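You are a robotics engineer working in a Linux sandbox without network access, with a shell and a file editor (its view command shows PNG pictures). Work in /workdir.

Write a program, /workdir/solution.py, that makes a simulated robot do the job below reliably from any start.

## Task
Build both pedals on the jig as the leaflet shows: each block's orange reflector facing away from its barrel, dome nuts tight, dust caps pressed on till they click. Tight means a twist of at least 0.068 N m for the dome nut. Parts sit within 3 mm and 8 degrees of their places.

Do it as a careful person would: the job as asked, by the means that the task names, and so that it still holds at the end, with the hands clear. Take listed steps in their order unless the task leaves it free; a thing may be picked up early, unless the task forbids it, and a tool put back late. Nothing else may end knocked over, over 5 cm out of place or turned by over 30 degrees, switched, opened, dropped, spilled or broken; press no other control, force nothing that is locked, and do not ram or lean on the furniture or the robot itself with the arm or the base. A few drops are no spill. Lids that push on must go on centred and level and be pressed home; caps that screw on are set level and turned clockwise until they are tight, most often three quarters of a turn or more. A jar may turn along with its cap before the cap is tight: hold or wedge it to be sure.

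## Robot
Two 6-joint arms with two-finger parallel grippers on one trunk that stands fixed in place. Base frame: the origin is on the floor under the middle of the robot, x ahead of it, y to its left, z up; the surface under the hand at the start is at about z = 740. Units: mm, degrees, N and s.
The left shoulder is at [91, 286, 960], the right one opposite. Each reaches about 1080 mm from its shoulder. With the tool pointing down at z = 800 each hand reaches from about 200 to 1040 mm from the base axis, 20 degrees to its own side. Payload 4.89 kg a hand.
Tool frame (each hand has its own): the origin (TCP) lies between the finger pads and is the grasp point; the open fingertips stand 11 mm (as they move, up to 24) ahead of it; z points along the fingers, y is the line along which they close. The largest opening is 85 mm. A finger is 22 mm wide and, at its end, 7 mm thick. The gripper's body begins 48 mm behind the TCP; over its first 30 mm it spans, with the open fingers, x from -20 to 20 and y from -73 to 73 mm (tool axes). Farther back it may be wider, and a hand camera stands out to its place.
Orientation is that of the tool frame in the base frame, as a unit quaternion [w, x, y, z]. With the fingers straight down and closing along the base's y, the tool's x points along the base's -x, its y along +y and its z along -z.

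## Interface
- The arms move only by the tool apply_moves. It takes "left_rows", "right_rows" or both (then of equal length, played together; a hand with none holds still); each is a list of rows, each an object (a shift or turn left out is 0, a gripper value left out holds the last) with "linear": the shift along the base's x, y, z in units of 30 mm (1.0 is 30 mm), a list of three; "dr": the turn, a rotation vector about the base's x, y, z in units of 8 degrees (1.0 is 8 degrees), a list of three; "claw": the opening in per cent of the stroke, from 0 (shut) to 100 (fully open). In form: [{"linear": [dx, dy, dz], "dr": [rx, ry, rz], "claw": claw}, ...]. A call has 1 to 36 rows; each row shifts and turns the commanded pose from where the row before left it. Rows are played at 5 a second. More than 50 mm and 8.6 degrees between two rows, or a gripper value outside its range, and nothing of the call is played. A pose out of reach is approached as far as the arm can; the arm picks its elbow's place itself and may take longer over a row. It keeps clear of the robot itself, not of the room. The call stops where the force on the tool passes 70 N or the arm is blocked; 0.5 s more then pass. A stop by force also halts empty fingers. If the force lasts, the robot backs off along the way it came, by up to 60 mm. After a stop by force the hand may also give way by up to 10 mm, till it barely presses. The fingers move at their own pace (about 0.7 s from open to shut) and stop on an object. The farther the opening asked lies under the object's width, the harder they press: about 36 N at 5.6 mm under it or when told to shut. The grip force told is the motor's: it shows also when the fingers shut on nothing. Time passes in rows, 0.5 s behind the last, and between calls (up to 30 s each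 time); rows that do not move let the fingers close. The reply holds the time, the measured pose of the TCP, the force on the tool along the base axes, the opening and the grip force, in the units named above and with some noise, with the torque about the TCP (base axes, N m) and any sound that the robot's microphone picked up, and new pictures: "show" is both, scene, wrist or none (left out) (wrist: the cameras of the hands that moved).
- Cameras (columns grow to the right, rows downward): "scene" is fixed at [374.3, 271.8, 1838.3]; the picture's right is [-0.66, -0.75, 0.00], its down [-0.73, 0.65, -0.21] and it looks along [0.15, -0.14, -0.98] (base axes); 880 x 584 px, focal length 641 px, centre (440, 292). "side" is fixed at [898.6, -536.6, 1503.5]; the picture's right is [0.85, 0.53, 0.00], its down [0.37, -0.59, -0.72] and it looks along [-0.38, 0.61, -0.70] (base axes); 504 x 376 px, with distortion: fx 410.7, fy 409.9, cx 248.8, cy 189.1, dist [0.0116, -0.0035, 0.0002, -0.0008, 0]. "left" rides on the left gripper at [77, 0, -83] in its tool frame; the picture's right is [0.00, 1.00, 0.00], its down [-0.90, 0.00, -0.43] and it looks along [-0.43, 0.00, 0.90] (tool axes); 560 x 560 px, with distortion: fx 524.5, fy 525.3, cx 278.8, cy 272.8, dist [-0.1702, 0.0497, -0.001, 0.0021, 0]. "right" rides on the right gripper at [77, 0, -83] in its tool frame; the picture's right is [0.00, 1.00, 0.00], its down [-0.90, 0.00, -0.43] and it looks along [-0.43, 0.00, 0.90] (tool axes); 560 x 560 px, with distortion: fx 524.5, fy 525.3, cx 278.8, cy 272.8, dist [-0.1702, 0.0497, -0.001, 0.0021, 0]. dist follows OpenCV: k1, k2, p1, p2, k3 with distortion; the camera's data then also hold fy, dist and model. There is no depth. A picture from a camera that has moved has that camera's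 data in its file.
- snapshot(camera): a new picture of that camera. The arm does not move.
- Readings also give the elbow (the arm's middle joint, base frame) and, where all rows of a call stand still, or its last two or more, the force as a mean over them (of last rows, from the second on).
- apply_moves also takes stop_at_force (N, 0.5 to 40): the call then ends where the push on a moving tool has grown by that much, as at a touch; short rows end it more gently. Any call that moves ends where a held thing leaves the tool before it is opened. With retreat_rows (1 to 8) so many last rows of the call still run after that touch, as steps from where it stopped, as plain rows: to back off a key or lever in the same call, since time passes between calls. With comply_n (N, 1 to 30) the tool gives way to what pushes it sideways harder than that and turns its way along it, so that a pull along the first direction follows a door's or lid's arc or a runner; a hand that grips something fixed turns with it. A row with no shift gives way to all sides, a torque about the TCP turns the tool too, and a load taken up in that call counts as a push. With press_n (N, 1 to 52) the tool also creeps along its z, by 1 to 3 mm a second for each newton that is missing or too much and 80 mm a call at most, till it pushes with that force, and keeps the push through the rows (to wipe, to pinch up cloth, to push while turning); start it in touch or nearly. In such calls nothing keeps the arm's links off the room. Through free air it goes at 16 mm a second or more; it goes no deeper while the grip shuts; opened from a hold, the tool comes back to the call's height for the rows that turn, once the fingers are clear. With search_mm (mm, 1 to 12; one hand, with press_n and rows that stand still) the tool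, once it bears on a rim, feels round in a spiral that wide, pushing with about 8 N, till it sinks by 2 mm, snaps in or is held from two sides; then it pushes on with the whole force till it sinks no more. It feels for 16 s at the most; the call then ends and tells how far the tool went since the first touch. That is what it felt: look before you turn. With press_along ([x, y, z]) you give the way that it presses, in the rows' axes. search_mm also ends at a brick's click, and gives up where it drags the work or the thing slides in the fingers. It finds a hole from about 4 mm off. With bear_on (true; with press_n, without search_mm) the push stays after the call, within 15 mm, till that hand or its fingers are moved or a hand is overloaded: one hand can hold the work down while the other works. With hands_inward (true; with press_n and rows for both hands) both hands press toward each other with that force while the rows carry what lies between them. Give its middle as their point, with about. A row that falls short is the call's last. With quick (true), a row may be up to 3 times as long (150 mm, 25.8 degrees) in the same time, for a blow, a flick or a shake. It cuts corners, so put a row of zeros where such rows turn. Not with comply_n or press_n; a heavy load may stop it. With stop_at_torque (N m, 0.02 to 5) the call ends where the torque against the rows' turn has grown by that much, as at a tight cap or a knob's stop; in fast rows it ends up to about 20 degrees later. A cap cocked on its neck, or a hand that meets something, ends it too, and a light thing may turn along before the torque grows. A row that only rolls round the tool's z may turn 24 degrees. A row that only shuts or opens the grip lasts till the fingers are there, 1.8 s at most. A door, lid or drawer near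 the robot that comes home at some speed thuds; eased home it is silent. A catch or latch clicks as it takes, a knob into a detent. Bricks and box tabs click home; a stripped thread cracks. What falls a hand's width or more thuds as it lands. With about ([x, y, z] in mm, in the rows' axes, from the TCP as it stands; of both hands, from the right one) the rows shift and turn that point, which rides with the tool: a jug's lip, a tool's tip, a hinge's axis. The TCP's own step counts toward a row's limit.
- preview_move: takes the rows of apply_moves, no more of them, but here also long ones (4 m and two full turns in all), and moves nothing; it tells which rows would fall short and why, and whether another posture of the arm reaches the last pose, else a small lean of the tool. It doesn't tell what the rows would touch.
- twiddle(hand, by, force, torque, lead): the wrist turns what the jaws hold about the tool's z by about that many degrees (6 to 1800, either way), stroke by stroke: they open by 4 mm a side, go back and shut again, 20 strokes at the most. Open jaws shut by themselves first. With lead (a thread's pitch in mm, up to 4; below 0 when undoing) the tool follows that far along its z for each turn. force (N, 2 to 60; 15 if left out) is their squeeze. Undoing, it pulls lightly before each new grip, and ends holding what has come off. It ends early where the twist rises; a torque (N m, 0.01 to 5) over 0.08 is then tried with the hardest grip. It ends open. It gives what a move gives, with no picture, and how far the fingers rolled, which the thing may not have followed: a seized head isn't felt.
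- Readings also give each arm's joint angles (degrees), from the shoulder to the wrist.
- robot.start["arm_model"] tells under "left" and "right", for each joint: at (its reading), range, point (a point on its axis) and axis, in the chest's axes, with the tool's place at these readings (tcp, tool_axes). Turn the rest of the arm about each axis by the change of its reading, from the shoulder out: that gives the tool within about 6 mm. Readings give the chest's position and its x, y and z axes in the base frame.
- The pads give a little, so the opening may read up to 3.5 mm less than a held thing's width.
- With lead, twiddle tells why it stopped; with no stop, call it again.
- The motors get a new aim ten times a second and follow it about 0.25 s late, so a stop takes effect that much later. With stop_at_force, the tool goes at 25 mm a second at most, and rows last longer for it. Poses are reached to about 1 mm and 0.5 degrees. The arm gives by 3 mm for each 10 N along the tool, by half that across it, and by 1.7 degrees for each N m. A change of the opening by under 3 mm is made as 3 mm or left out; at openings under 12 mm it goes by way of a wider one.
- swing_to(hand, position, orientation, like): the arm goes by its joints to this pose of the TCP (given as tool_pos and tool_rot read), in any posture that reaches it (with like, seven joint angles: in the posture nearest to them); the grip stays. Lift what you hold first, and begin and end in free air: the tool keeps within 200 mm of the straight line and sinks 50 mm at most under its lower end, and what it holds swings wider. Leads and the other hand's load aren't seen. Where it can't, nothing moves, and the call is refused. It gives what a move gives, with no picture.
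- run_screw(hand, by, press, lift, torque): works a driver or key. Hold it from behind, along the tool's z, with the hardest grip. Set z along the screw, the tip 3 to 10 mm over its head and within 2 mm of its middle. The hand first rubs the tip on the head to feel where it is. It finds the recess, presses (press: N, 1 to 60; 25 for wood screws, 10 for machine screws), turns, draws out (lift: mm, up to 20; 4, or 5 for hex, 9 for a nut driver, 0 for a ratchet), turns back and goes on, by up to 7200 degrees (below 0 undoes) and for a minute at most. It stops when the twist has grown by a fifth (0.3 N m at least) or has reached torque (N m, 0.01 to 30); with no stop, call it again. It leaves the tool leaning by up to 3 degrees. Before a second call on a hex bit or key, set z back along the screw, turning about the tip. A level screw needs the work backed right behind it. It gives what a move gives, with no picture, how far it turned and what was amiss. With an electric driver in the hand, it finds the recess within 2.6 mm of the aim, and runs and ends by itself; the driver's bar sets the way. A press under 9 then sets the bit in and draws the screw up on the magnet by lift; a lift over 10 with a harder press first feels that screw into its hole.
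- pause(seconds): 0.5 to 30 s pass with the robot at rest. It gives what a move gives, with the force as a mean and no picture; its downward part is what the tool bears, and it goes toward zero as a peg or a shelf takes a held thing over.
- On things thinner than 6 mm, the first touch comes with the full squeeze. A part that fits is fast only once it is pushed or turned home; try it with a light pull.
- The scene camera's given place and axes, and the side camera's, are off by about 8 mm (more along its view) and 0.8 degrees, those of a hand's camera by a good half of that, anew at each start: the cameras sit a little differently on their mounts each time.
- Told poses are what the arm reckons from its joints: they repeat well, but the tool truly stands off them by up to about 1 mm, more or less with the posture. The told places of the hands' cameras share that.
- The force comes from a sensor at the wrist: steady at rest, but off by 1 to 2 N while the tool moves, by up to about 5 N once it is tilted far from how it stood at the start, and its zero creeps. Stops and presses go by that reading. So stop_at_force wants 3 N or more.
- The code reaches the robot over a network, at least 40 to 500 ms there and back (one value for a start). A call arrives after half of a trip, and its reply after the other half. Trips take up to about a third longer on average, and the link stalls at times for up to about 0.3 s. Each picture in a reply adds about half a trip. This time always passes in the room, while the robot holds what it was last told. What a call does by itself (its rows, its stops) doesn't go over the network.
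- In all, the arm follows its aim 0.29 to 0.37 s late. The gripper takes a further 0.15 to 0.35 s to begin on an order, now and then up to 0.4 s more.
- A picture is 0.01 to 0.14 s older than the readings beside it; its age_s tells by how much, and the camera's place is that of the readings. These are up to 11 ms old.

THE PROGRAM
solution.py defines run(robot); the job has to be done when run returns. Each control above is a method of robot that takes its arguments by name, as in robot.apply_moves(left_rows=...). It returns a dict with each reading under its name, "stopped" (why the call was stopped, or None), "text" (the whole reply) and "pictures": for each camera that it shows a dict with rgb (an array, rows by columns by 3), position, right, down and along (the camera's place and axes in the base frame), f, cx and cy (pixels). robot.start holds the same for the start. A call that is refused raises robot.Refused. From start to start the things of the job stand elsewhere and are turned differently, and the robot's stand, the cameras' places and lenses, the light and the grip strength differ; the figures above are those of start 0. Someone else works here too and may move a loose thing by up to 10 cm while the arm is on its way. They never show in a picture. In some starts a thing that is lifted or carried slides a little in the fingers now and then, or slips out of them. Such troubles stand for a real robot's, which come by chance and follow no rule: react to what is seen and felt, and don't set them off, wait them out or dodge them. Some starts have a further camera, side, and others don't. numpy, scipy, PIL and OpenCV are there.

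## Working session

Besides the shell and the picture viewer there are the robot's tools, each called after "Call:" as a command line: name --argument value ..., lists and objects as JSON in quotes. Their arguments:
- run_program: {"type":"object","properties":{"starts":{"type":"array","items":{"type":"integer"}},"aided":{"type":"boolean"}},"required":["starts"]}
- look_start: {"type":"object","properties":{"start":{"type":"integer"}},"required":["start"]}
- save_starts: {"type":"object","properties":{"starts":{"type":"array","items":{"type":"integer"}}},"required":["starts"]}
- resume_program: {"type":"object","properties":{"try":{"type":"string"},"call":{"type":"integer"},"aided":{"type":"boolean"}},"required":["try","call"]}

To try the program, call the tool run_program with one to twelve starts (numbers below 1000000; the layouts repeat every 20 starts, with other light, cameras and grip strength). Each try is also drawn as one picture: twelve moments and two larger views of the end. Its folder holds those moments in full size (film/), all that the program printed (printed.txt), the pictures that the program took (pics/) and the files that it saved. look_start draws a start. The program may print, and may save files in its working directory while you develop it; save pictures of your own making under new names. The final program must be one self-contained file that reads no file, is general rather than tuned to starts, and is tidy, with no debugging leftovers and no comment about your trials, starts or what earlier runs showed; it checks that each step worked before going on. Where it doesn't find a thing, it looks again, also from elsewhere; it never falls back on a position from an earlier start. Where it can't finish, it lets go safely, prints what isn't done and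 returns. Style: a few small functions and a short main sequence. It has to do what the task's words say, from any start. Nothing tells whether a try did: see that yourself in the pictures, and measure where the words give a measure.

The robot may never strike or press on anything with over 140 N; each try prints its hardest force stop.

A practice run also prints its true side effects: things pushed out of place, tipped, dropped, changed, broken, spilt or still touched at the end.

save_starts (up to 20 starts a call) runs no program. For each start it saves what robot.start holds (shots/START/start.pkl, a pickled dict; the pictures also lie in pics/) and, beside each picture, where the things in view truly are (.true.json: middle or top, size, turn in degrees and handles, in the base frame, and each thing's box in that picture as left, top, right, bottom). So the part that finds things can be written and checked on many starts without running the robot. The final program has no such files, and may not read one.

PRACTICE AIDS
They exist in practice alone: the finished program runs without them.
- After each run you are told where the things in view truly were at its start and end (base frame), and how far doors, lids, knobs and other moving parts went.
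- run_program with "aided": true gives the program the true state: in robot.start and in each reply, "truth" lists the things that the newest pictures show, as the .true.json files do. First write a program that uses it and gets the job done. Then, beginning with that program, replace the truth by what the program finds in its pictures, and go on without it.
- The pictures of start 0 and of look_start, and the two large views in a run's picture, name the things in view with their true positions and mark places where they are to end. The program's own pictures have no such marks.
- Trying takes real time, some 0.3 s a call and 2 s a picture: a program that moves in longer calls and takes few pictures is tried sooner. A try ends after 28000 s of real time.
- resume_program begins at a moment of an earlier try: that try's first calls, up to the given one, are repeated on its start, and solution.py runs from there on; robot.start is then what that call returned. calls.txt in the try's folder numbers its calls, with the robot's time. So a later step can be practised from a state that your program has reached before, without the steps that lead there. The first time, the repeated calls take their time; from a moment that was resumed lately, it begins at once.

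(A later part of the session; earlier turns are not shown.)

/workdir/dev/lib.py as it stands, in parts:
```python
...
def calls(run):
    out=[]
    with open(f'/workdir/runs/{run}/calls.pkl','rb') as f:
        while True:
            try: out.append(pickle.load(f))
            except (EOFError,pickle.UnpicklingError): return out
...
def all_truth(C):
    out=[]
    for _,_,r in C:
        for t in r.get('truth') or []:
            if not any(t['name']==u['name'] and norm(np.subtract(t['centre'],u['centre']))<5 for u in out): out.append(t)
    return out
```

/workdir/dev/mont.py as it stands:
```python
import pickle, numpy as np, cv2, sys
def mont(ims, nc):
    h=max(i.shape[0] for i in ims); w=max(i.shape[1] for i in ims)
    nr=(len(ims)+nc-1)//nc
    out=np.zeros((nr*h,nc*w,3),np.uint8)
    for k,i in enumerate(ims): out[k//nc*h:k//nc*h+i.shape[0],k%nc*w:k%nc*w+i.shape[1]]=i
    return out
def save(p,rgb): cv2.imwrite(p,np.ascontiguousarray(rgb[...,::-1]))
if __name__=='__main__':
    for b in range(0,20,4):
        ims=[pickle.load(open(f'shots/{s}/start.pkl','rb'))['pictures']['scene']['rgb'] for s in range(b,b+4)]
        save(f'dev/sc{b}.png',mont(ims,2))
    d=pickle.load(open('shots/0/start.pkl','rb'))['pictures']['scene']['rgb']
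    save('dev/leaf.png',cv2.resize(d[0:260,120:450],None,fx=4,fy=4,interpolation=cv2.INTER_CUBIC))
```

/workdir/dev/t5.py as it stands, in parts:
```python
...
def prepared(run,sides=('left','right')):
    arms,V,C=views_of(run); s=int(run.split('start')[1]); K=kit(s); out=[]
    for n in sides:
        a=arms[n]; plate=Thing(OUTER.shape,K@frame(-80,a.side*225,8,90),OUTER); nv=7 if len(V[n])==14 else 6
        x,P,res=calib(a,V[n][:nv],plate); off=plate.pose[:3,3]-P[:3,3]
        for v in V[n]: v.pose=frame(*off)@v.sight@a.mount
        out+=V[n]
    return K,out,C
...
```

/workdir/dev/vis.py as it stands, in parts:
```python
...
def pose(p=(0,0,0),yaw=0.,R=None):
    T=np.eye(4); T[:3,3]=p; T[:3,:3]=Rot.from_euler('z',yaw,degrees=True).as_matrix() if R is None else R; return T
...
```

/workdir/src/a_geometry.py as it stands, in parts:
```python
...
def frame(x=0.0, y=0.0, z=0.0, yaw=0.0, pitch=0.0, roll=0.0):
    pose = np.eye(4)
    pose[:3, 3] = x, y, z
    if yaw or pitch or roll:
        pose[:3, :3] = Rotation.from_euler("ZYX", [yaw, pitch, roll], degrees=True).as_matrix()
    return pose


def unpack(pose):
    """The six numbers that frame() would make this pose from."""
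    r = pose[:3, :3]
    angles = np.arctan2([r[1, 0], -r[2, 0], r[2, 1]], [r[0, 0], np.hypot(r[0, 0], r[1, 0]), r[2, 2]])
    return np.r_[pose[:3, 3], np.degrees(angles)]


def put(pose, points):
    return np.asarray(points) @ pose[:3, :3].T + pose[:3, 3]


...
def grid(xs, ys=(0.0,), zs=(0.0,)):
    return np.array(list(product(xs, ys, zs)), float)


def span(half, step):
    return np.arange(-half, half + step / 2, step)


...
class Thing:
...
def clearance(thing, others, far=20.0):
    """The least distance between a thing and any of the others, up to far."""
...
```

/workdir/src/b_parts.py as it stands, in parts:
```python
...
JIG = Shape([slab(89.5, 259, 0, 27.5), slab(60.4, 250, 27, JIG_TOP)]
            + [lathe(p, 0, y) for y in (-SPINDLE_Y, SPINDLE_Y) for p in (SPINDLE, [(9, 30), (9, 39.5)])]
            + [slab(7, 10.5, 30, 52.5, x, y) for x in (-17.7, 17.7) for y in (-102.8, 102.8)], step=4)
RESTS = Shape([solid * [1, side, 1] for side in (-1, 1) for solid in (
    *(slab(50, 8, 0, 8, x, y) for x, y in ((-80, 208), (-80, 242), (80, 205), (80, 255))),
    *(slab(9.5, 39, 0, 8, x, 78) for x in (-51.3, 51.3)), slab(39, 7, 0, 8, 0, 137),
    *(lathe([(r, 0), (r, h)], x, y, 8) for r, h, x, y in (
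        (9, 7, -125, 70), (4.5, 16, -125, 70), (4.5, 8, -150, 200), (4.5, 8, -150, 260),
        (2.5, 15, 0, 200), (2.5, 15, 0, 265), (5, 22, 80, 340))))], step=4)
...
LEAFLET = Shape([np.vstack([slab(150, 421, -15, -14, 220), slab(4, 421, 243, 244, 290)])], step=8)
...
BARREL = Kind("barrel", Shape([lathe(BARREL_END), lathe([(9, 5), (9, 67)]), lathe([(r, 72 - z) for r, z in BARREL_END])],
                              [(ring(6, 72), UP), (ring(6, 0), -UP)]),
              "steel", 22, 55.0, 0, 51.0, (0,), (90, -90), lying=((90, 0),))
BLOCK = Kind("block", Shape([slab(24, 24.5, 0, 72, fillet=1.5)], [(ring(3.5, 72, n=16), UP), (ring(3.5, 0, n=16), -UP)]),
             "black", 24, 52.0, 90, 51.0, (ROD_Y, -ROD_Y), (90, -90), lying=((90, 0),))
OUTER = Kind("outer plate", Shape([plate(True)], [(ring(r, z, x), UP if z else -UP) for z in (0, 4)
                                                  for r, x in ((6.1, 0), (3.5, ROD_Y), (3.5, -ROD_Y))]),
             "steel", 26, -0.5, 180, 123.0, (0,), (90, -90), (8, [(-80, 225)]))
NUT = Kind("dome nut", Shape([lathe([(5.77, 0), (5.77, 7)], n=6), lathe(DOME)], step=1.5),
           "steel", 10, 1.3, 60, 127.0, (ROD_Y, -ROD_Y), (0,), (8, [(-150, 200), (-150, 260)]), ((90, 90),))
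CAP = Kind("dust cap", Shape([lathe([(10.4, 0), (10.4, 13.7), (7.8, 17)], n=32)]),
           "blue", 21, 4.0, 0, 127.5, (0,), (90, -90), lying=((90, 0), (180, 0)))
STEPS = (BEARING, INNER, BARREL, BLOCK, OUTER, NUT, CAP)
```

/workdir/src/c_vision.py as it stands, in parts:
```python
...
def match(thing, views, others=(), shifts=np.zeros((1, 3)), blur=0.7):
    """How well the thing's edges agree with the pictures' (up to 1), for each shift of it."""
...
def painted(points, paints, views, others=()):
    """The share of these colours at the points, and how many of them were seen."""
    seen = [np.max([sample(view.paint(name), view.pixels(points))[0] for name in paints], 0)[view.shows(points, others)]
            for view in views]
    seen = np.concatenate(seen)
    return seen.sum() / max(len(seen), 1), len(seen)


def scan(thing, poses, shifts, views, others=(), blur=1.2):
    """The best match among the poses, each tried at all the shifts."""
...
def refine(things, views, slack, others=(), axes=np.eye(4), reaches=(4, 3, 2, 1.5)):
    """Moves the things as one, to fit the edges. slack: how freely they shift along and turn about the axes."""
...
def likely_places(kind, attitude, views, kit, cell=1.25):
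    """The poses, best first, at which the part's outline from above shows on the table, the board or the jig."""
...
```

```bash
cd /workdir && cat >> src/c_vision.py <<'EOF'


def colouring(thing, views, others=()):
    """The share of the part that has its proper colour."""
    shape, paint = thing.shape, thing.kind.paint
    points = put(thing.pose, shape.centre + (shape.points[::3] - shape.centre) * (0.9 if paint == "steel" else 0.7))
    return painted(points, (paint, "orange") if thing.kind is BLOCK else (paint,), views, others)[0]


def settle(thing, views, others, within=3.0, slack=(3, 3, 0.5, 0.5, 0.5, 5)):
    """The part at the pose nearby that fits the views best, and how well it does (up to 1)."""
    turns = span(within * 2, 6) if thing.kind.period or abs(thing.pose[2, 2]) < 0.7 else [0]
    poses = [frame(*thing.centre, turn) @ frame(*-thing.centre) @ thing.pose for turn in turns]
    thing = scan(thing, poses, grid(span(within, 1), span(within, 1)), views, others)
    thing, = refine([thing], views, slack, others)
    return thing, match(thing, views, others)[0] * min(1.0, colouring(thing, views, others) / 0.6)
EOF
cd dev; cat > t7.py <<'EOF'
from t5 import *
for run in sys.argv[1:]:
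  K,W,C=prepared(run); TR=[t for t in all_truth(C) if t['name'] in NAMES]; print(run)
  S=W[8:14]+W[-6:]
  fix=[Thing(JIG,K),Thing(LEAFLET,K)]
  fix[1]=scan(fix[1],[K],grid(span(20,2),span(120,2)),S,blur=2); print(unpack(inv(K)@fix[1].pose))
  known=[Thing(kind.shape,K@frame(x,s*y,kind.rest[0],90*(kind is OUTER)),kind) for kind in STEPS if kind.rest for x,y in kind.rest[1] for s in (1,-1)]
  print([round(settle(t,S,fix)[1],2) for t in known])
  for kind in (BLOCK,BARREL,CAP,NUT):
    for att in ((0,0),)+kind.lying[:1]:
        t=time.time(); L=likely_places(kind,att,S,K); o=[]; n=0
        for sc,p in L[:150]:
            T=Thing(kind.shape,p,kind)
            if clearance(T,fix+known+([Thing(RESTS,K)] if kind not in (BLOCK,BARREL) or att[0] else []),0)<-3 or colouring(T,S,fix)<.4: continue
            T,b=settle(T,S,fix+known); n+=1
            c=T.centre; d,u=min(((norm(c-u['centre']),u) for u in TR),key=lambda e:e[0])
            o.append((b,'%.2f/%.2f/%.2f %s'%(b,sc,colouring(T,S,fix+known),('%s%s%.1f'%('*' if NAMES.get(u['name']) is kind else '',u['name'][:7],d) if d<25 else str(put(inv(K),c).round().astype(int))))))
            if n>=12: break
        print(kind.name,att,len(L),round(time.time()-t,1),' | '.join(x[1] for x in sorted(o)[::-1][:7]))
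EOF
python t7.py 008_start6 008_start17 008_start1 008_start12
```

```text
008_start6
[ -20. -120.    0.    0.   -0.    0.]
[np.float64(0.85), np.float64(0.83), np.float64(0.8), np.float64(0.78), np.float64(0.82), np.float64(0.85), np.float64(0.49), np.float64(0.43), np.float64(0.47), np.float64(0.5)]
block (0, 0) 159 3.1 0.81/0.62/0.98 *rubber 0.6 | 0.77/0.70/0.95 *rubber 0.3 | 0.69/0.26/0.93 *rubber 1.4 | 0.24/0.22/0.75 [  6 114  68] | 0.24/0.19/0.86 [  1 437  22] | 0.17/0.28/0.99 [  0 619  22] | 0.17/0.22/0.69 [253 242  22]
block (90, 0) 425 5.4 0.73/0.62/0.91 *rubber 1.7 | 0.40/0.36/0.97 [ 14 629  -2] | 0.31/0.30/0.69 [   0 -424   -2] | 0.25/0.31/0.94 [ 45 500  -2] | 0.22/0.28/0.75 [-213 -356   -2] | 0.22/0.31/0.70 *rubber 21.4 | 0.22/0.28/1.00 [ 93 568  -2]
barrel (0, 0) 119 1.9 0.77/0.74/0.96 *pedal b0.3 | 0.76/0.87/0.95 *pedal b0.8 | 0.26/0.21/0.81 [257 247  22] | 0.17/0.40/0.88 [-46 591  22] | 0.16/0.26/0.64 [-18 533  22] | 0.16/0.20/0.86 [ -78 -433   22] | 0.13/0.19/0.73 [  58 -271   36]
barrel (90, 0) 474 5.7 0.44/0.36/1.00 [-210  333   -3] | 0.41/0.35/1.00 [-210  369   -3] | 0.41/0.36/1.00 [-209    8   -3] | 0.37/0.37/1.00 [-209  185   -3] | 0.26/0.41/0.96 [-106 -421   -3] | 0.21/0.49/0.93 [141 175  -3] | 0.20/0.37/0.96 [-23 454  -3]
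dust cap (0, 0) 126 1.2 0.82/0.70/1.00 *dust ca0.8 | 0.82/0.57/1.00 [  72 -302    8]
dust cap (90, 0) 622 4.3 0.48/0.58/0.99 *dust ca1.5 | 0.47/0.50/1.00 [  71 -302   10]
dome nut (0, 0) 128 2.2 0.30/0.26/0.72 *dome nu11.4 | 0.26/0.28/0.51 *dome nu11.8 | 0.18/0.23/1.00 [  53 -441   -8] | 0.15/0.32/0.30 [100 255   6] | 0.12/0.43/0.24 [ 101 -206    6] | 0.11/0.27/0.42 [100 206   6] | 0.07/0.35/0.14 [ 100 -256    6]
dome nut (90, 90) 594 4.9 0.15/0.55/0.92 [139 213  -8] | 0.13/0.55/0.90 [132 203   6] | 0.11/0.58/0.86 [140 197  -8] | 0.10/0.57/0.77 [-194  409   -8] | 0.09/0.59/0.24 [-99 242   6] | 0.08/0.57/0.23 outer p24.1 | 0.08/0.61/0.32 [ -64 -251    6]
008_start17
[ -20. -120.    0.    0.   -0.    0.]
[np.float64(0.81), np.float64(0.8), np.float64(0.76), np.float64(0.76), np.float64(0.9), np.float64(0.85), np.float64(0.42), np.float64(0.46), np.float64(0.41), np.float64(0.42)]
block (0, 0) 166 2.8 0.80/0.67/0.98 *rubber 0.4 | 0.78/0.68/0.94 *rubber 0.3 | 0.75/0.57/1.00 *rubber 0.2 | 0.73/0.63/0.98 *rubber 0.4 | 0.28/0.20/0.56 [ 296 -557   22] | 0.26/0.25/0.62 [30 -1 68] | 0.17/0.24/0.79 [-20 618  22]
block (90, 0) 428 5.0 0.35/0.36/0.95 [ 48 498  -2] | 0.34/0.33/0.97 [ 15 630  -2] | 0.31/0.34/1.00 [ 29 643  -2] | 0.26/0.29/0.98 [128 498  -2] | 0.21/0.27/0.73 [ 80 -26  12] | 0.19/0.29/0.99 [138 508  -2] | 0.17/0.28/0.84 [106 476  -2]
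barrel (0, 0) 133 1.6 0.83/0.89/0.91 *pedal b0.3 | 0.80/0.90/0.76 *pedal b0.2 | 0.20/0.39/0.87 [-43 588  22] | 0.15/0.20/0.82 [ 114 -218   36] | 0.10/0.26/0.87 [-40 550  22] | 0.10/0.34/0.85 [251 391  22] | 0.08/0.28/0.56 [-27 620  22]
barrel (90, 0) 440 5.6 0.42/0.34/1.00 [-210 -307   -3] | 0.40/0.34/1.00 [-210 -327   -2] | 0.24/0.43/0.67 [ 53 664  -3] | 0.21/0.35/0.98 [ -84 -421   -3] | 0.21/0.34/0.95 [ 87 423  -3] | 0.19/0.34/0.99 [  92 -420   -3] | 0.19/0.34/0.57 [-187 -160   11]
dust cap (0, 0) 131 1.1 0.88/0.73/1.00 *dust ca0.7 | 0.83/0.49/1.00 *dust ca1.3
dust cap (90, 0) 613 4.1 0.54/0.52/1.00 *dust ca1.4 | 0.53/0.62/1.00 *dust ca1.5
dome nut (0, 0) 130 2.1 0.38/0.30/0.67 *dome nu11.1 | 0.26/0.41/0.46 [-101  241    7] | 0.21/0.44/0.34 [-100 -242    7] | 0.16/0.30/0.46 [100 204   6] | 0.16/0.37/0.35 [ 100 -256    6] | 0.15/0.42/0.33 [ 100 -206    6] | 0.04/0.25/0.24 [108 225   6]
dome nut (90, 90) 575 4.9 0.21/0.59/0.37 [-100 -241    6] | 0.21/0.58/0.44 [-99 241   6] | 0.20/0.56/0.43 outer p24.4 | 0.16/0.59/0.33 [ -99 -210    6] | 0.12/0.57/0.81 [ 130 -159    6] | 0.09/0.64/0.21 [ 61 254   6] | 0.08/0.55/0.81 [126 410  -8]
008_start1
[ -20. -120.    0.    0.   -0.    0.]
[np.float64(0.85), np.float64(0.82), np.float64(0.8), np.float64(0.77), np.float64(0.9), np.float64(0.9), np.float64(0.48), np.float64(0.44), np.float64(0.43), np.float64(0.45)]
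block (0, 0) 151 2.8 0.79/0.55/1.00 *rubber 1.0 | 0.78/0.62/0.98 *rubber 0.5 | 0.78/0.66/0.98 *rubber 0.4 | 0.32/0.22/0.99 [131 615  22] | 0.26/0.19/0.73 [  1 -93  68] | 0.20/0.25/0.80 [-20 619  22] | 0.16/0.20/0.79 [-32 -61  68]
block (90, 0) 436 5.3 0.68/0.53/1.00 *rubber 0.6 | 0.37/0.29/0.89 [81  8 12] | 0.37/0.31/0.97 [ 14 629  -2] | 0.35/0.36/0.95 [ 46 499  -2] | 0.25/0.29/0.95 [ 18 645  -2] | 0.23/0.27/0.90 [146 499  -2] | 0.23/0.27/0.93 [135 510  -2]
barrel (0, 0) 113 1.7 0.80/0.88/0.90 *pedal b0.3 | 0.68/0.88/0.95 *pedal b0.4 | 0.20/0.39/0.87 [-43 589  22] | 0.16/0.24/0.54 [-12 532  22] | 0.12/0.34/0.42 [-135  -43   36] | 0.10/0.29/0.58 [-28 620  22] | 0.09/0.23/0.88 [-41 551  22]
barrel (90, 0) 447 5.7 0.27/0.39/0.96 [-157 -419   -3] | 0.23/0.35/0.94 [ 36 423  -3] | 0.21/0.38/0.99 [ -74 -420   -3] | 0.20/0.35/0.99 [  50 -419   -3] | 0.20/0.37/0.66 [-58  22  11] | 0.20/0.36/0.72 [-58  -9  11] | 0.19/0.35/0.99 [  87 -419   -3]
dust cap (0, 0) 134 1.2 0.86/0.75/1.00 *dust ca0.9 | 0.78/0.74/0.97 [ -28 -433   -6]
dust cap (90, 0) 649 4.2 0.55/0.61/0.97 [ -28 -432   -4] | 0.52/0.61/1.00 *dust ca1.2
dome nut (0, 0) 149 2.1 0.32/0.28/0.74 *dome nu12.1 | 0.29/0.28/0.69 *dome nu11.0 | 0.16/0.38/0.36 [ 100 -206    6] | 0.15/0.34/0.26 [100 255   6] | 0.15/0.36/0.27 [ 100 -255    6] | 0.09/0.33/0.35 [100 206   6] | 0.05/0.49/0.98 [ -83 -261    6]
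dome nut (90, 90) 596 4.8 0.14/0.59/0.29 [-99 242   6] | 0.14/0.55/0.54 [ -65 -190    6] | 0.12/0.56/0.27 [-100 -210    6] | 0.12/0.60/0.29 [ -65 -251    6] | 0.11/0.56/0.52 [-65 265   6] | 0.09/0.57/0.20 [-100 -242    6] | 0.09/0.60/0.35 [-65 199   6]
008_start12
[ -20. -120.    0.    0.   -0.    0.]
[np.float64(0.82), np.float64(0.82), np.float64(0.78), np.float64(0.74), np.float64(0.84), np.float64(0.89), np.float64(0.45), np.float64(0.33), np.float64(0.48), np.float64(0.39)]
block (0, 0) 174 2.9 0.81/0.69/1.00 *rubber 0.6 | 0.77/0.66/0.91 *rubber 0.3 | 0.73/0.55/0.94 *rubber 0.7 | 0.69/0.43/0.90 *rubber 0.6 | 0.22/0.26/0.71 [ -1 -95  68] | 0.21/0.25/0.77 [   4 -112   68] | 0.19/0.23/0.70 [-25 616  22]
block (90, 0) 426 5.3 0.46/0.35/1.00 [ 30 642  -2] | 0.37/0.27/0.84 [79  9 12] | 0.36/0.34/0.93 [ 45 500  -2] | 0.30/0.31/0.97 [ 15 629  -2] | 0.27/0.31/0.97 [  7 624  -2] | 0.26/0.28/1.00 [128 498  -2] | 0.20/0.27/1.00 [138 508  -2]
barrel (0, 0) 122 1.7 0.69/0.87/0.97 *pedal b0.7 | 0.62/0.70/0.83 *pedal b0.3 | 0.17/0.39/0.87 [-47 587  22] | 0.13/0.20/0.77 [ 113 -220   36] | 0.13/0.28/0.54 [-30 619  22] | 0.12/0.22/0.86 [  59 -415   22] | 0.11/0.25/0.72 [-20 529  22]
barrel (90, 0) 437 5.6 0.42/0.35/1.00 [-210 -236   -3] | 0.42/0.36/1.00 [-210 -361   -3] | 0.41/0.35/1.00 [-210 -204   -2] | 0.40/0.35/1.00 [-211 -334   -3] | 0.26/0.35/0.42 [ 38 660  -3] | 0.25/0.34/0.85 [-66 419  -3] | 0.21/0.35/0.89 [ 86 422  -3]
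dust cap (0, 0) 122 1.1 0.82/0.66/1.00 [  73 -398    8] | 0.74/0.39/0.99 *dust ca0.8
dust cap (90, 0) 607 4.1 0.49/0.61/1.00 [  72 -398   10] | 0.45/0.36/0.99 *dust ca2.1
dome nut (0, 0) 137 1.9 0.24/0.35/0.47 [100 255   6] | 0.21/0.47/0.33 [-100  239    6] | 0.20/0.43/0.33 [-100 -241    6] | 0.18/0.33/0.33 [ 100 -255    6] | 0.14/0.35/0.39 [ 100 -206    6] | 0.14/0.31/0.57 [101 205   6] | 0.04/0.50/0.97 [ -83 -261    6]
dome nut (90, 90) 551 4.8 0.18/0.59/0.43 outer p25.0 | 0.17/0.57/0.36 [ -99 -209    6] | 0.14/0.59/0.33 [ -99 -241    6] | 0.14/0.56/0.34 [-99 240   6] | 0.12/0.56/0.47 [-64 197   6] | 0.11/0.62/0.23 [ 61 206   6] | 0.10/0.57/0.99 [143 169  -8]
```

```bash
cd /workdir/dev; python - <<'EOF'
from lib import *
D=[]
for run in ('008_start1','008_start6','008_start12','008_start17'):
    C=calls(run); last={}
    for name,kw,r in C:
        if name!='apply_moves': continue
        n='left' if 'left_rows' in kw else 'right'
        p=np.array(r[n+'_tool_pos'])
        if kw[n+'_rows']==[{}]: D.append(p-last[n])
        last[n]=p
print(np.std(D,0), len(D))
print(C[5][2]['text']); print(C[6][2]['text'])
EOF
grep -v "^   " ../runs/007_start0/printed.txt | cut -c1-170 | sed -n '1,75p'
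```

```text
[0.18 0.3  0.23] 111
taken
clock: 10.5
left_tool_pos: [612.6, 320.9, 1014.3]
left_tool_rot: [-0.003, 0.0, 1.0, 0.001]
left_wrist_force: [0.3, 0.1, -0.4]
left_torque: [-0.02, 0.02, 0.0]
left_finger_gap: 85.2
left_gripper_force: 0.1
left_joint angles: [-3.6, 10.0, 0.0, 98.1, 107.8, 90.1, -3.6]
left_elbow: [133.9, 418.1, 1378.9]
right_tool_pos: [330.0, -520.2, 1060.1]
right_tool_rot: [0.0, 0.0, 1.0, 0.0]
right_wrist_force: [0.2, 0.7, -0.6]
right_torque: [-0.1, 0.01, 0.0]
right_finger_gap: 85.2
right_gripper_force: 0.1
right_joint angles: [-48.1, -33.9, 0.0, 125.5, 91.6, 90.0, -48.1]
right_elbow: [-93.2, -239.0, 1313.0]
left joints allow a turn about the tool's z of: [170.0, -170.0]
chest position: [0.3, -0.1, 960.0]
chest axes: [[1.0, -0.0002, -0.0002], [0.0002, 1.0, 0.0], [0.0002, 0.0, 1.0]]
 386.3 [683.7 249.6 960. ] [  0.8  -0.6 -30.3] F [ 0.2 -0.8 -0.5] T [ 0.07  0.04 -0.02] g 16.4 0.1  
 388.1 [531.6 404.1 960.4] [-0.2 -0.2 -0.1] F [0.1 0.2 0.2] T [-0.06  0.   -0.02] g 22.2 0.0  
 389.9 [531.2 404.9 826.8] [ 0.3  0.1 -0.2] F [-0.7 -0.3  0.4] T [ 0.01 -0.1   0.01] g 22.2 0.0  
nut down 392.3 [531.3 405.  788. ] [-0.1 -0.1  0.3] F [0.  0.4 0.7] T [-0.09  0.   -0.01] g 22.2 0.1  
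nut grip 393.7 [531.3 405.  787.9] [-0.1 -0.1  0.3] F [0.1 0.2 0.5] T [-0.06 -0.01 -0.01] g 10.1 36.0  
 395.5 [531.5 404.8 818.1] [ 0.3  0.2 -0.2] F [ 0.1  0.7 -0.1] T [-0.14  0.   -0.01] g 10.1 35.6  
nut up 397.5 [530.7 404.5 950.2] [-0.3  0.1  0.3] F [-0.1  0.3  0.2] T [-0.08 -0.02 -0.03] g 10.1 35.7  
 402.6 [679.5 189.7 949.4] [ -0.3   0.2 149.7] F [-0.1  0.  -0.1] T [-0.05 -0.01  0.  ] g 10.1 35.7  
nut over 404.0 [679.2 189.4 918.2] [  0.3  -0.2 150.3] F [ 0.   0.  -0.2] T [-0.04 -0.01  0.  ] g 10.1 35.6  
nut down 406.5 [679.1 188.6 912.6] [  0.3  -0.3 150.2] F [-0.8  0.   0.6] T [ 0.   -0.1  -0.02] g 10.1 36.4 stopped in row 9 (left hand): the force on the tool changed by
turn 410.8 [679.3 188.6 911.8] [  -0.6   -0.  -150.2] F [-0.7 -0.5  3.1] T [-0.03 -0.02 -0.01] g 10.1 36.0  
[([682.0, 251.0, 887.0], -117.0, 0), ([679.0, 189.0, 892.0], 120.0, 0)]
 412.3 [679.3 188.8 910.8] [  -0.8    0.2 -150.3] F [0.  0.3 0.4] T [-0.1  0.   0. ] g 19.1 0.0  
 416.0 [679.1 189.3 911.1] [  0.5  -0.3 150.5] F [ 0.1 -0.4  0.2] T [0.01 0.01 0.  ] g 19.1 0.2  
 417.2 [679.2 189.3 912.1] [ -0.2   0.  149.5] F [-0.2  0.  -0.5] T [-0.04 -0.04 -0.01] g 19.1 0.0  
regrip 418.6 [679.1 189.2 912.1] [ -0.2   0.  149.5] F [-0.4 -0.4 -0.2] T [-0.05 -0.07 -0.01] g 10.1 36.1  
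turn 422.4 [678.9 188.5 911.2] [   0.3   -0.  -150.6] F [-1.3  0.   2.6] T [-0.14 -0.03  0.  ] g 10.1 35.5  
[([682.0, 250.0, 887.0], -117.0, 0), ([679.0, 189.0, 892.0], 179.0, 0)]
 424.2 [679.5 189.1 910.5] [   0.3   -0.  -150.6] F [-0.3 -0.2 -0.6] T [ 0.   -0.04  0.  ] g 19.1 0.1  
 428.0 [679.4 189.2 910.6] [  0.    0.5 149.7] F [-0.7 -0.3  0.2] T [ 0.03 -0.09 -0.02] g 19.1 0.1  
 429.1 [679.3 189.1 910.6] [ -0.3  -0.2 149.5] F [-0.6 -0.2  0. ] T [-0.01 -0.08 -0.01] g 19.1 0.0  
regrip 430.5 [679.3 188.9 910.7] [ -0.3  -0.2 150. ] F [-0.6 -0.3 -0.1] T [ 0.02 -0.11  0.  ] g 10.1 36.4  
turn 435.2 [679.2 188.5 910.8] [  -0.5    0.3 -150.2] F [-0.6  0.7 -0.9] T [-0.21 -0.08 -0.01] g 10.1 35.6  
[([683.0, 250.0, 888.0], -118.0, 1), ([679.0, 189.0, 892.0], -121.0, 0)]
 437.5 [679.1 188.5 910.8] [  -0.5    0.3 -150.2] F [-0.3  0.   0.1] T [-0.04 -0.04  0.  ] g 19.1 0.0  
 441.2 [679.2 188.6 910.6] [  0.   -0.3 149.8] F [-0.3  0.5  0.3] T [-0.1  -0.06 -0.01] g 19.1 0.0  
 442.5 [679.3 188.5 910.7] [ -0.2  -0.3 149.7] F [-0.2  0.4  0. ] T [-0.1  -0.05 -0.01] g 19.1 0.1  
regrip 443.9 [679.2 189.  909.6] [ -0.2  -0.2 149.7] F [-0.2  0.5  0. ] T [-0.16 -0.06 -0.03] g 10.1 35.8  
turn 449.3 [678.9 188.7 909.2] [   0.2   -0.2 -150.2] F [-1.1 -3.6  0.7] T [-0.13 -0.1   0.02] g 10.1 35.8  
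[([682.0, 251.0, 887.0], -117.0, 1), ([679.0, 189.0, 890.0], -60.0, 0)]
 450.8 [678.9 189.7 910.4] [   0.2   -0.2 -150.2] F [-0.4  0.5  0.6] T [-0.09 -0.07  0.  ] g 19.1 0.1  
 454.6 [678.8 189.7 910. ] [  0.2   0.  149.9] F [ 0.  -0.6  0. ] T [0.05 0.   0.  ] g 19.1 0.0  
 455.8 [679.5 188.9 909.2] [  0.2   0.2 150.2] F [-0.6  0.1  0.1] T [-0.05 -0.08  0.01] g 19.1 0.0  
regrip 457.4 [679.5 189.  909.3] [ -0.5   0.3 150.2] F [0.  0.  0.1] T [-0.06 -0.04  0.02] g 10.1 35.4  
turn 461.3 [679.7 188.5 908.4] [  -0.     0.2 -150.1] F [-0.5 -2.5  0.8] T [-0.09 -0.02  0.02] g 10.1 36.1  
[([682.0, 251.0, 887.0], -116.0, 0), ([680.0, 189.0, 889.0], -1.0, 0)]
 462.8 [679.7 188.6 908.4] [  -0.     0.2 -150.1] F [-0.4  0.1  0.7] T [-0.04 -0.06  0.01] g 19.1 0.1  
 466.7 [679.8 188.7 908.2] [ -0.3   0.  150. ] F [-0.5  0.6  0.6] T [-0.13 -0.06  0.  ] g 19.1 0.1  
 467.8 [679.  189.3 908.2] [ -0.3   0.  150.1] F [-0.4 -0.1  0.3] T [-0.03 -0.05 -0.01] g 19.1 0.1  
regrip 469.2 [679.  189.3 907.9] [  0.3  -0.3 150.1] F [-0.5  0.1  0.1] T [-0.02 -0.04 -0.01] g 10.1 35.5  
turn 473.2 [679.2 188.4 907.7] [  -0.3   -0.3 -149.7] F [ 0.1 -2.6  0.3] T [-0.22  0.14 -0.01] g 10.1 35.3  
[([681.0, 251.0, 887.0], -116.0, 1), ([680.0, 189.0, 889.0], 60.0, 0)]
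 474.7 [678.8 189.5 908.3] [  -0.    -0.3 -149.7] F [-0.5  0.   0.2] T [-0.05 -0.05  0.01] g 19.1 0.1  
 478.4 [678.7 189.5 907.9] [  0.3   0.  150.5] F [-0.7  0.3  0. ] T [-0.09 -0.1   0.  ] g 19.1 0.1  
 479.6 [679.6 188.8 907.8] [ -0.3   0.3 149.6] F [-1.1  0.2  0.1] T [-0.06 -0.15 -0.01] g 19.1 0.1  
regrip 481.0 [679.6 188.8 907.8] [ -0.3   0.3 149.7] F [-1.2  0.1  0. ] T [-0.07 -0.15 -0.01] g 10.1 35.0  
turn 485.2 [679.4 188.6 907. ] [   0.2   -0.  -150.5] F [-1.3 -2.5  2.5] T [-0.08  0.02  0.01] g 10.1 35.7  
[([682.0, 251.0, 887.0], -117.0, 0), ([680.0, 189.0, 887.0], 119.0, 0)]
 486.8 [679.5 188.6 906.3] [   0.2   -0.  -150.5] F [ 0.1  0.5 -0.2] T [-0.09  0.02 -0.01] g 19.1 0.1  
 490.6 [679.6 188.6 906.5] [ -0.2  -0.2 149.9] F [-0.6  0.6  0.3] T [-0.11 -0.07  0.  ] g 19.1 0.0  
 491.8 [678.7 189.5 906.5] [ -0.2  -0.2 149.8] F [-0.7 -0.2  0.3] T [ 0.01 -0.09  0.  ] g 19.1 0.1  
regrip 493.4 [678.7 189.5 906.4] [ -0.2  -0.2 149.8] F [-0.6 -0.2  0.3] T [ 0.01 -0.07 -0.01] g 10.1 35.8  
turn 495.1 [680.  189.6 906.4] [ 0.   0.2 79.7] F [ 3.1  0.2 -0.2] T [-0.08 -0.12 -0.08] g 10.1 35.8 stopped in row 6 (left hand): the torque grew by the amount asked; th
[([680.0, 250.0, 887.0], -115.0, 0), ([680.0, 188.0, 887.0], 49.0, 0)]
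more 496.6 [679.  189.3 906.2] [-0.1  0.2 77.7] F [ 0.  -0.2 -0.2] T [-0.05 -0.05 -0.01] g 10.1 35.7  
more 498.0 [678.6 189.3 906.1] [ 0.   0.4 74.7] F [-0.9  0.1  0. ] T [-0.04 -0.01  0.03] g 10.1 35.8  
more 499.4 [678.5 189.3 906.1] [ 0.   0.5 71.8] F [-1.3 -0.4  0.1] T [0.04 0.   0.07] g 10.1 36.1  
more 500.7 [678.7 189.5 906.2] [ 0.   0.5 68.9] F [-0.8 -1.1 -0.1] T [0.03 0.   0.07] g 10.1 36.0  
more 502.1 [678.6 189.4 906.1] [ 0.1  0.5 65.8] F [-0.3 -0.3 -0.5] T [-0.05  0.02  0.09] g 10.1 35.8  
more 503.5 [678.5 189.4 906.1] [ 0.1  0.5 62.9] F [-1.1 -0.8  0. ] T [ 0.02 -0.08  0.09] g 10.1 35.8  
more 505.0 [678.6 189.4 906.1] [ 0.1  0.6 59.9] F [-1.3 -0.9  0.7] T [-0.03 -0.07  0.11] g 10.5 36.1  
more 506.5 [678.5 189.3 906.1] [ 0.1  0.6 57.1] F [-1.  -0.8 -0.1] T [ 0.03 -0.05  0.1 ] g 10.5 35.8  
more 507.8 [678.6 189.2 906.1] [ 0.2  0.2 53.7] F [-1.  -0.8 -0.2] T [-0.12 -0.01  0.09] g 10.5 35.5  
more 509.2 [678.7 189.4 906.1] [ 0.2  0.4 50.8] F [-0.7 -1.   0. ] T [-0.02  0.01  0.09] g 10.5 35.7  
more 510.6 [678.6 189.2 906.1] [ 0.2  0.4 47.9] F [-0.6 -0.5 -0.3] T [-0.02 -0.01  0.16] g 10.5 35.8  
more 512.0 [678.9 189.3 906.1] [ 0.1  0.4 45. ] F [-1.3 -0.8  0.6] T [ 0.   -0.13  0.19] g 10.5 36.1  
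more 513.3 [678.8 189.2 906.1] [ 0.1  0.4 42.1] F [-1.3 -0.5 -0.6] T [-0.05 -0.15  0.16] g 10.5 35.6  
more 514.7 [678.8 189.2 906. ] [ 0.2  0.4 38.9] F [-0.4 -0.1 -0.1] T [-0.05 -0.07  0.17] g 10.9 36.4  
more 516.2 [678.8 189.2 906. ] [ 0.2  0.3 35.9] F [-0.3  0.1  0.7] T [-0.08 -0.08  0.14] g 10.9 35.8  
more 517.6 [678.8 189.2 906. ] [ 0.2  0.2 32.9] F [ 0.1 -0.2  0. ] T [-0.06 -0.02  0.14] g 11.3 36.0  
more 519.0 [678.9 189.2 906. ] [ 0.1  0.2 29.9] F [-0.3  0.   0.2] T [-0.06 -0.06  0.18] g 11.3 35.7  
more 520.4 [679.  189.1 906. ] [ 0.1  0.2 26.8] F [ 0.3  0.1 -0.2] T [-0.09 -0.04  0.12] g 11.3 35.8  
more 521.8 [679.1 189.1 906. ] [ 0.1  0.2 23.7] F [-0.3  0.4 -0.2] T [-0.14 -0.11  0.1 ] g 11.3 35.4  
more 523.1 [679.1 189.  906. ] [ 0.1  0.2 20.8] F [-1.  -0.4  0.4] T [ 0.   -0.16  0.12] g 11.7 36.0  
more 524.5 [679.2 188.9 906. ] [ 0.1  0.2 17.8] F [-0.7  0.   0.2] T [-0.12 -0.14  0.07] g 11.7 35.4  
```

```bash
cd /workdir; sed -n '/^def run/,$p' runs/007_start0/solution.py; grep -n "stopped\|heard" runs/00[4-7]_start0/printed.txt | cut -c1-330 | cut -d' ' -f1-3,24- | tail -12
```

```text
def run(robot):
    L=Arm(robot,'left')
    SP=np.array([681.8,219.9])
    def tr(n): print([(t['centre'],t['yaw'],t['tilt']) for t in L.r['truth'] if t['name']==n and t['centre'][2]>800])
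    def pick(xy,z,Rm,op,cl,zc,name):
        L.go([*L.p[:2],max(L.p[2],960)],L.R)
        L.go([*xy,960],Rm,claw=op)
        L.go([*xy,z+40],Rm,still=2)
        L.go([*xy,z],Rm,step=5,stop_at_force=8,name=name+' down')
        L.grip(cl,name=name+' grip')
        L.go([*xy,z+30],Rm,step=6)
        L.go([*xy,zc],Rm,step=30,still=1,name=name+' up',show='wrist')
    def put(xy,zc,z0,z1,Rm,name):
        L.go([*xy,zc],Rm,step=30,turn=8,still=2)
        L.go([*xy,z0+4],Rm,still=2,name=name+' over')
        L.go([*xy,z1],Rm,step=1,stop_at_force=5,name=name+' down',show='wrist')
    z=763.5+tip(10); pick([531.4,404.7],z,DOWN,22,0,950,'nut')
    xy=SP+[-2.6,-30.8]
    put(xy,950,888.5+z-762,881+z-762-2,Rz(150)@DOWN,'nut')
    z=L.p[2]
    for k in range(9):
        z=max(z-300/360,906.3)
        L.play([{'dr':[0,0,-2.5],'linear':[0,0,(z-L.p[2])/15/30]}]*15,name='turn',stop_at_torque=0.08,show='wrist'); tr('dome nut')
        if L.r['stopped']: break
        L.grip(19)
        L.play([{'dr':[0,0,2.5]}]*15)
        L.go([*xy,z],Rz(150)@DOWN,still=1)
        L.grip(0,name='regrip')
    for k in range(25):
        L.play([{'dr':[0,0,-3/8]},{},{}],name='more')
    L.grip(20)
    z=758+tip(21); pick([612.4,514.9],z,Rz(20)@DOWN,34,0,950,'cap')
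    put(SP,950,894.5+z-754,880+z-754,Rz(90)@DOWN,'cap'); tr('dust cap')
    for k in range(14):
        L.play([{'linear':[0,0,-1.5/30]},{},{}],name='press')
        if L.get('wrist_force')[2]>50: break
    L.play([{}],show='wrist'); tr('dust cap')
runs/004_start0/printed.txt:25:inner down 57.2 stopped in row 22 (left hand): the force on the tool changed by as much as was asked; the commanded pose now lies on the row's line, as far along as the tool got ["stopped in row 22 (left hand): t
runs/004_start0/printed.txt:38:barrel down 87.8 g 21.4 35.6 stopped in row 21 (left hand): the force on the tool changed by as much as was asked; the commanded pose now lies on the row's line, as far along as the tool got ["stopped in row 21 (left hand
runs/004_start0/printed.txt:51:block down 119.8 0.01] g 24.2 35.9 stopped in row 19 (left hand): the force on the tool changed by as much as was asked; the commanded pose now lies on the row's line, as far along as the tool got ["stopped in row 19 (left h
runs/005_start0/printed.txt:22:nut down 205.3 g 10.1 36.2 stopped in row 12 (left hand): the force on the tool changed by as much as was asked; the commanded pose now lies on the row's line, as far along as the tool got ["stopped in row 12 (left hand):
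runs/006_start0/printed.txt:7:twiddle 371.0 [683.2 0.0 the twist at the wrist rose to the torque asked for ['fingers rolled: 9.0', 'strokes: 2', 'stopped: the twist at the wrist rose to the torque asked for']
runs/006_start0/printed.txt:10:twiddle 384.1 [683.9 g 16.4 0.2 the twist at the wrist rose to the torque asked for ['fingers rolled: 1.0', 'strokes: 2', 'stopped: the twist at the wrist rose to the torque asked for']
runs/007_start0/printed.txt:10:nut down 406.5  -0.1  -0.02] g 10.1 36.4 stopped in row 9 (left hand): the force on the tool changed by as much as was asked; the commanded pose now lies on the row's line, as far along as the tool got ["stopped in row 9 (left hand)
runs/007_start0/printed.txt:53:turn 495.1 [680. 10.1 35.8 stopped in row 6 (left hand): the torque grew by the amount asked; the commanded pose is now the measured one ['stopped in row 6 (left hand): the torque grew by the amount asked; the commanded pose 
runs/007_start0/printed.txt:90:cap down 556.1 0.02] g 20.7 36.2 stopped in row 19 (left hand): the force on the tool changed by as much as was asked; the commanded pose now lies on the row's line, as far along as the tool got ["stopped in row 19 (left hand):
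runs/007_start0/printed.txt:96:press 563.1 [681.7 0.04 -0.03] g 20.7 35.8  ['heard: snap']
```

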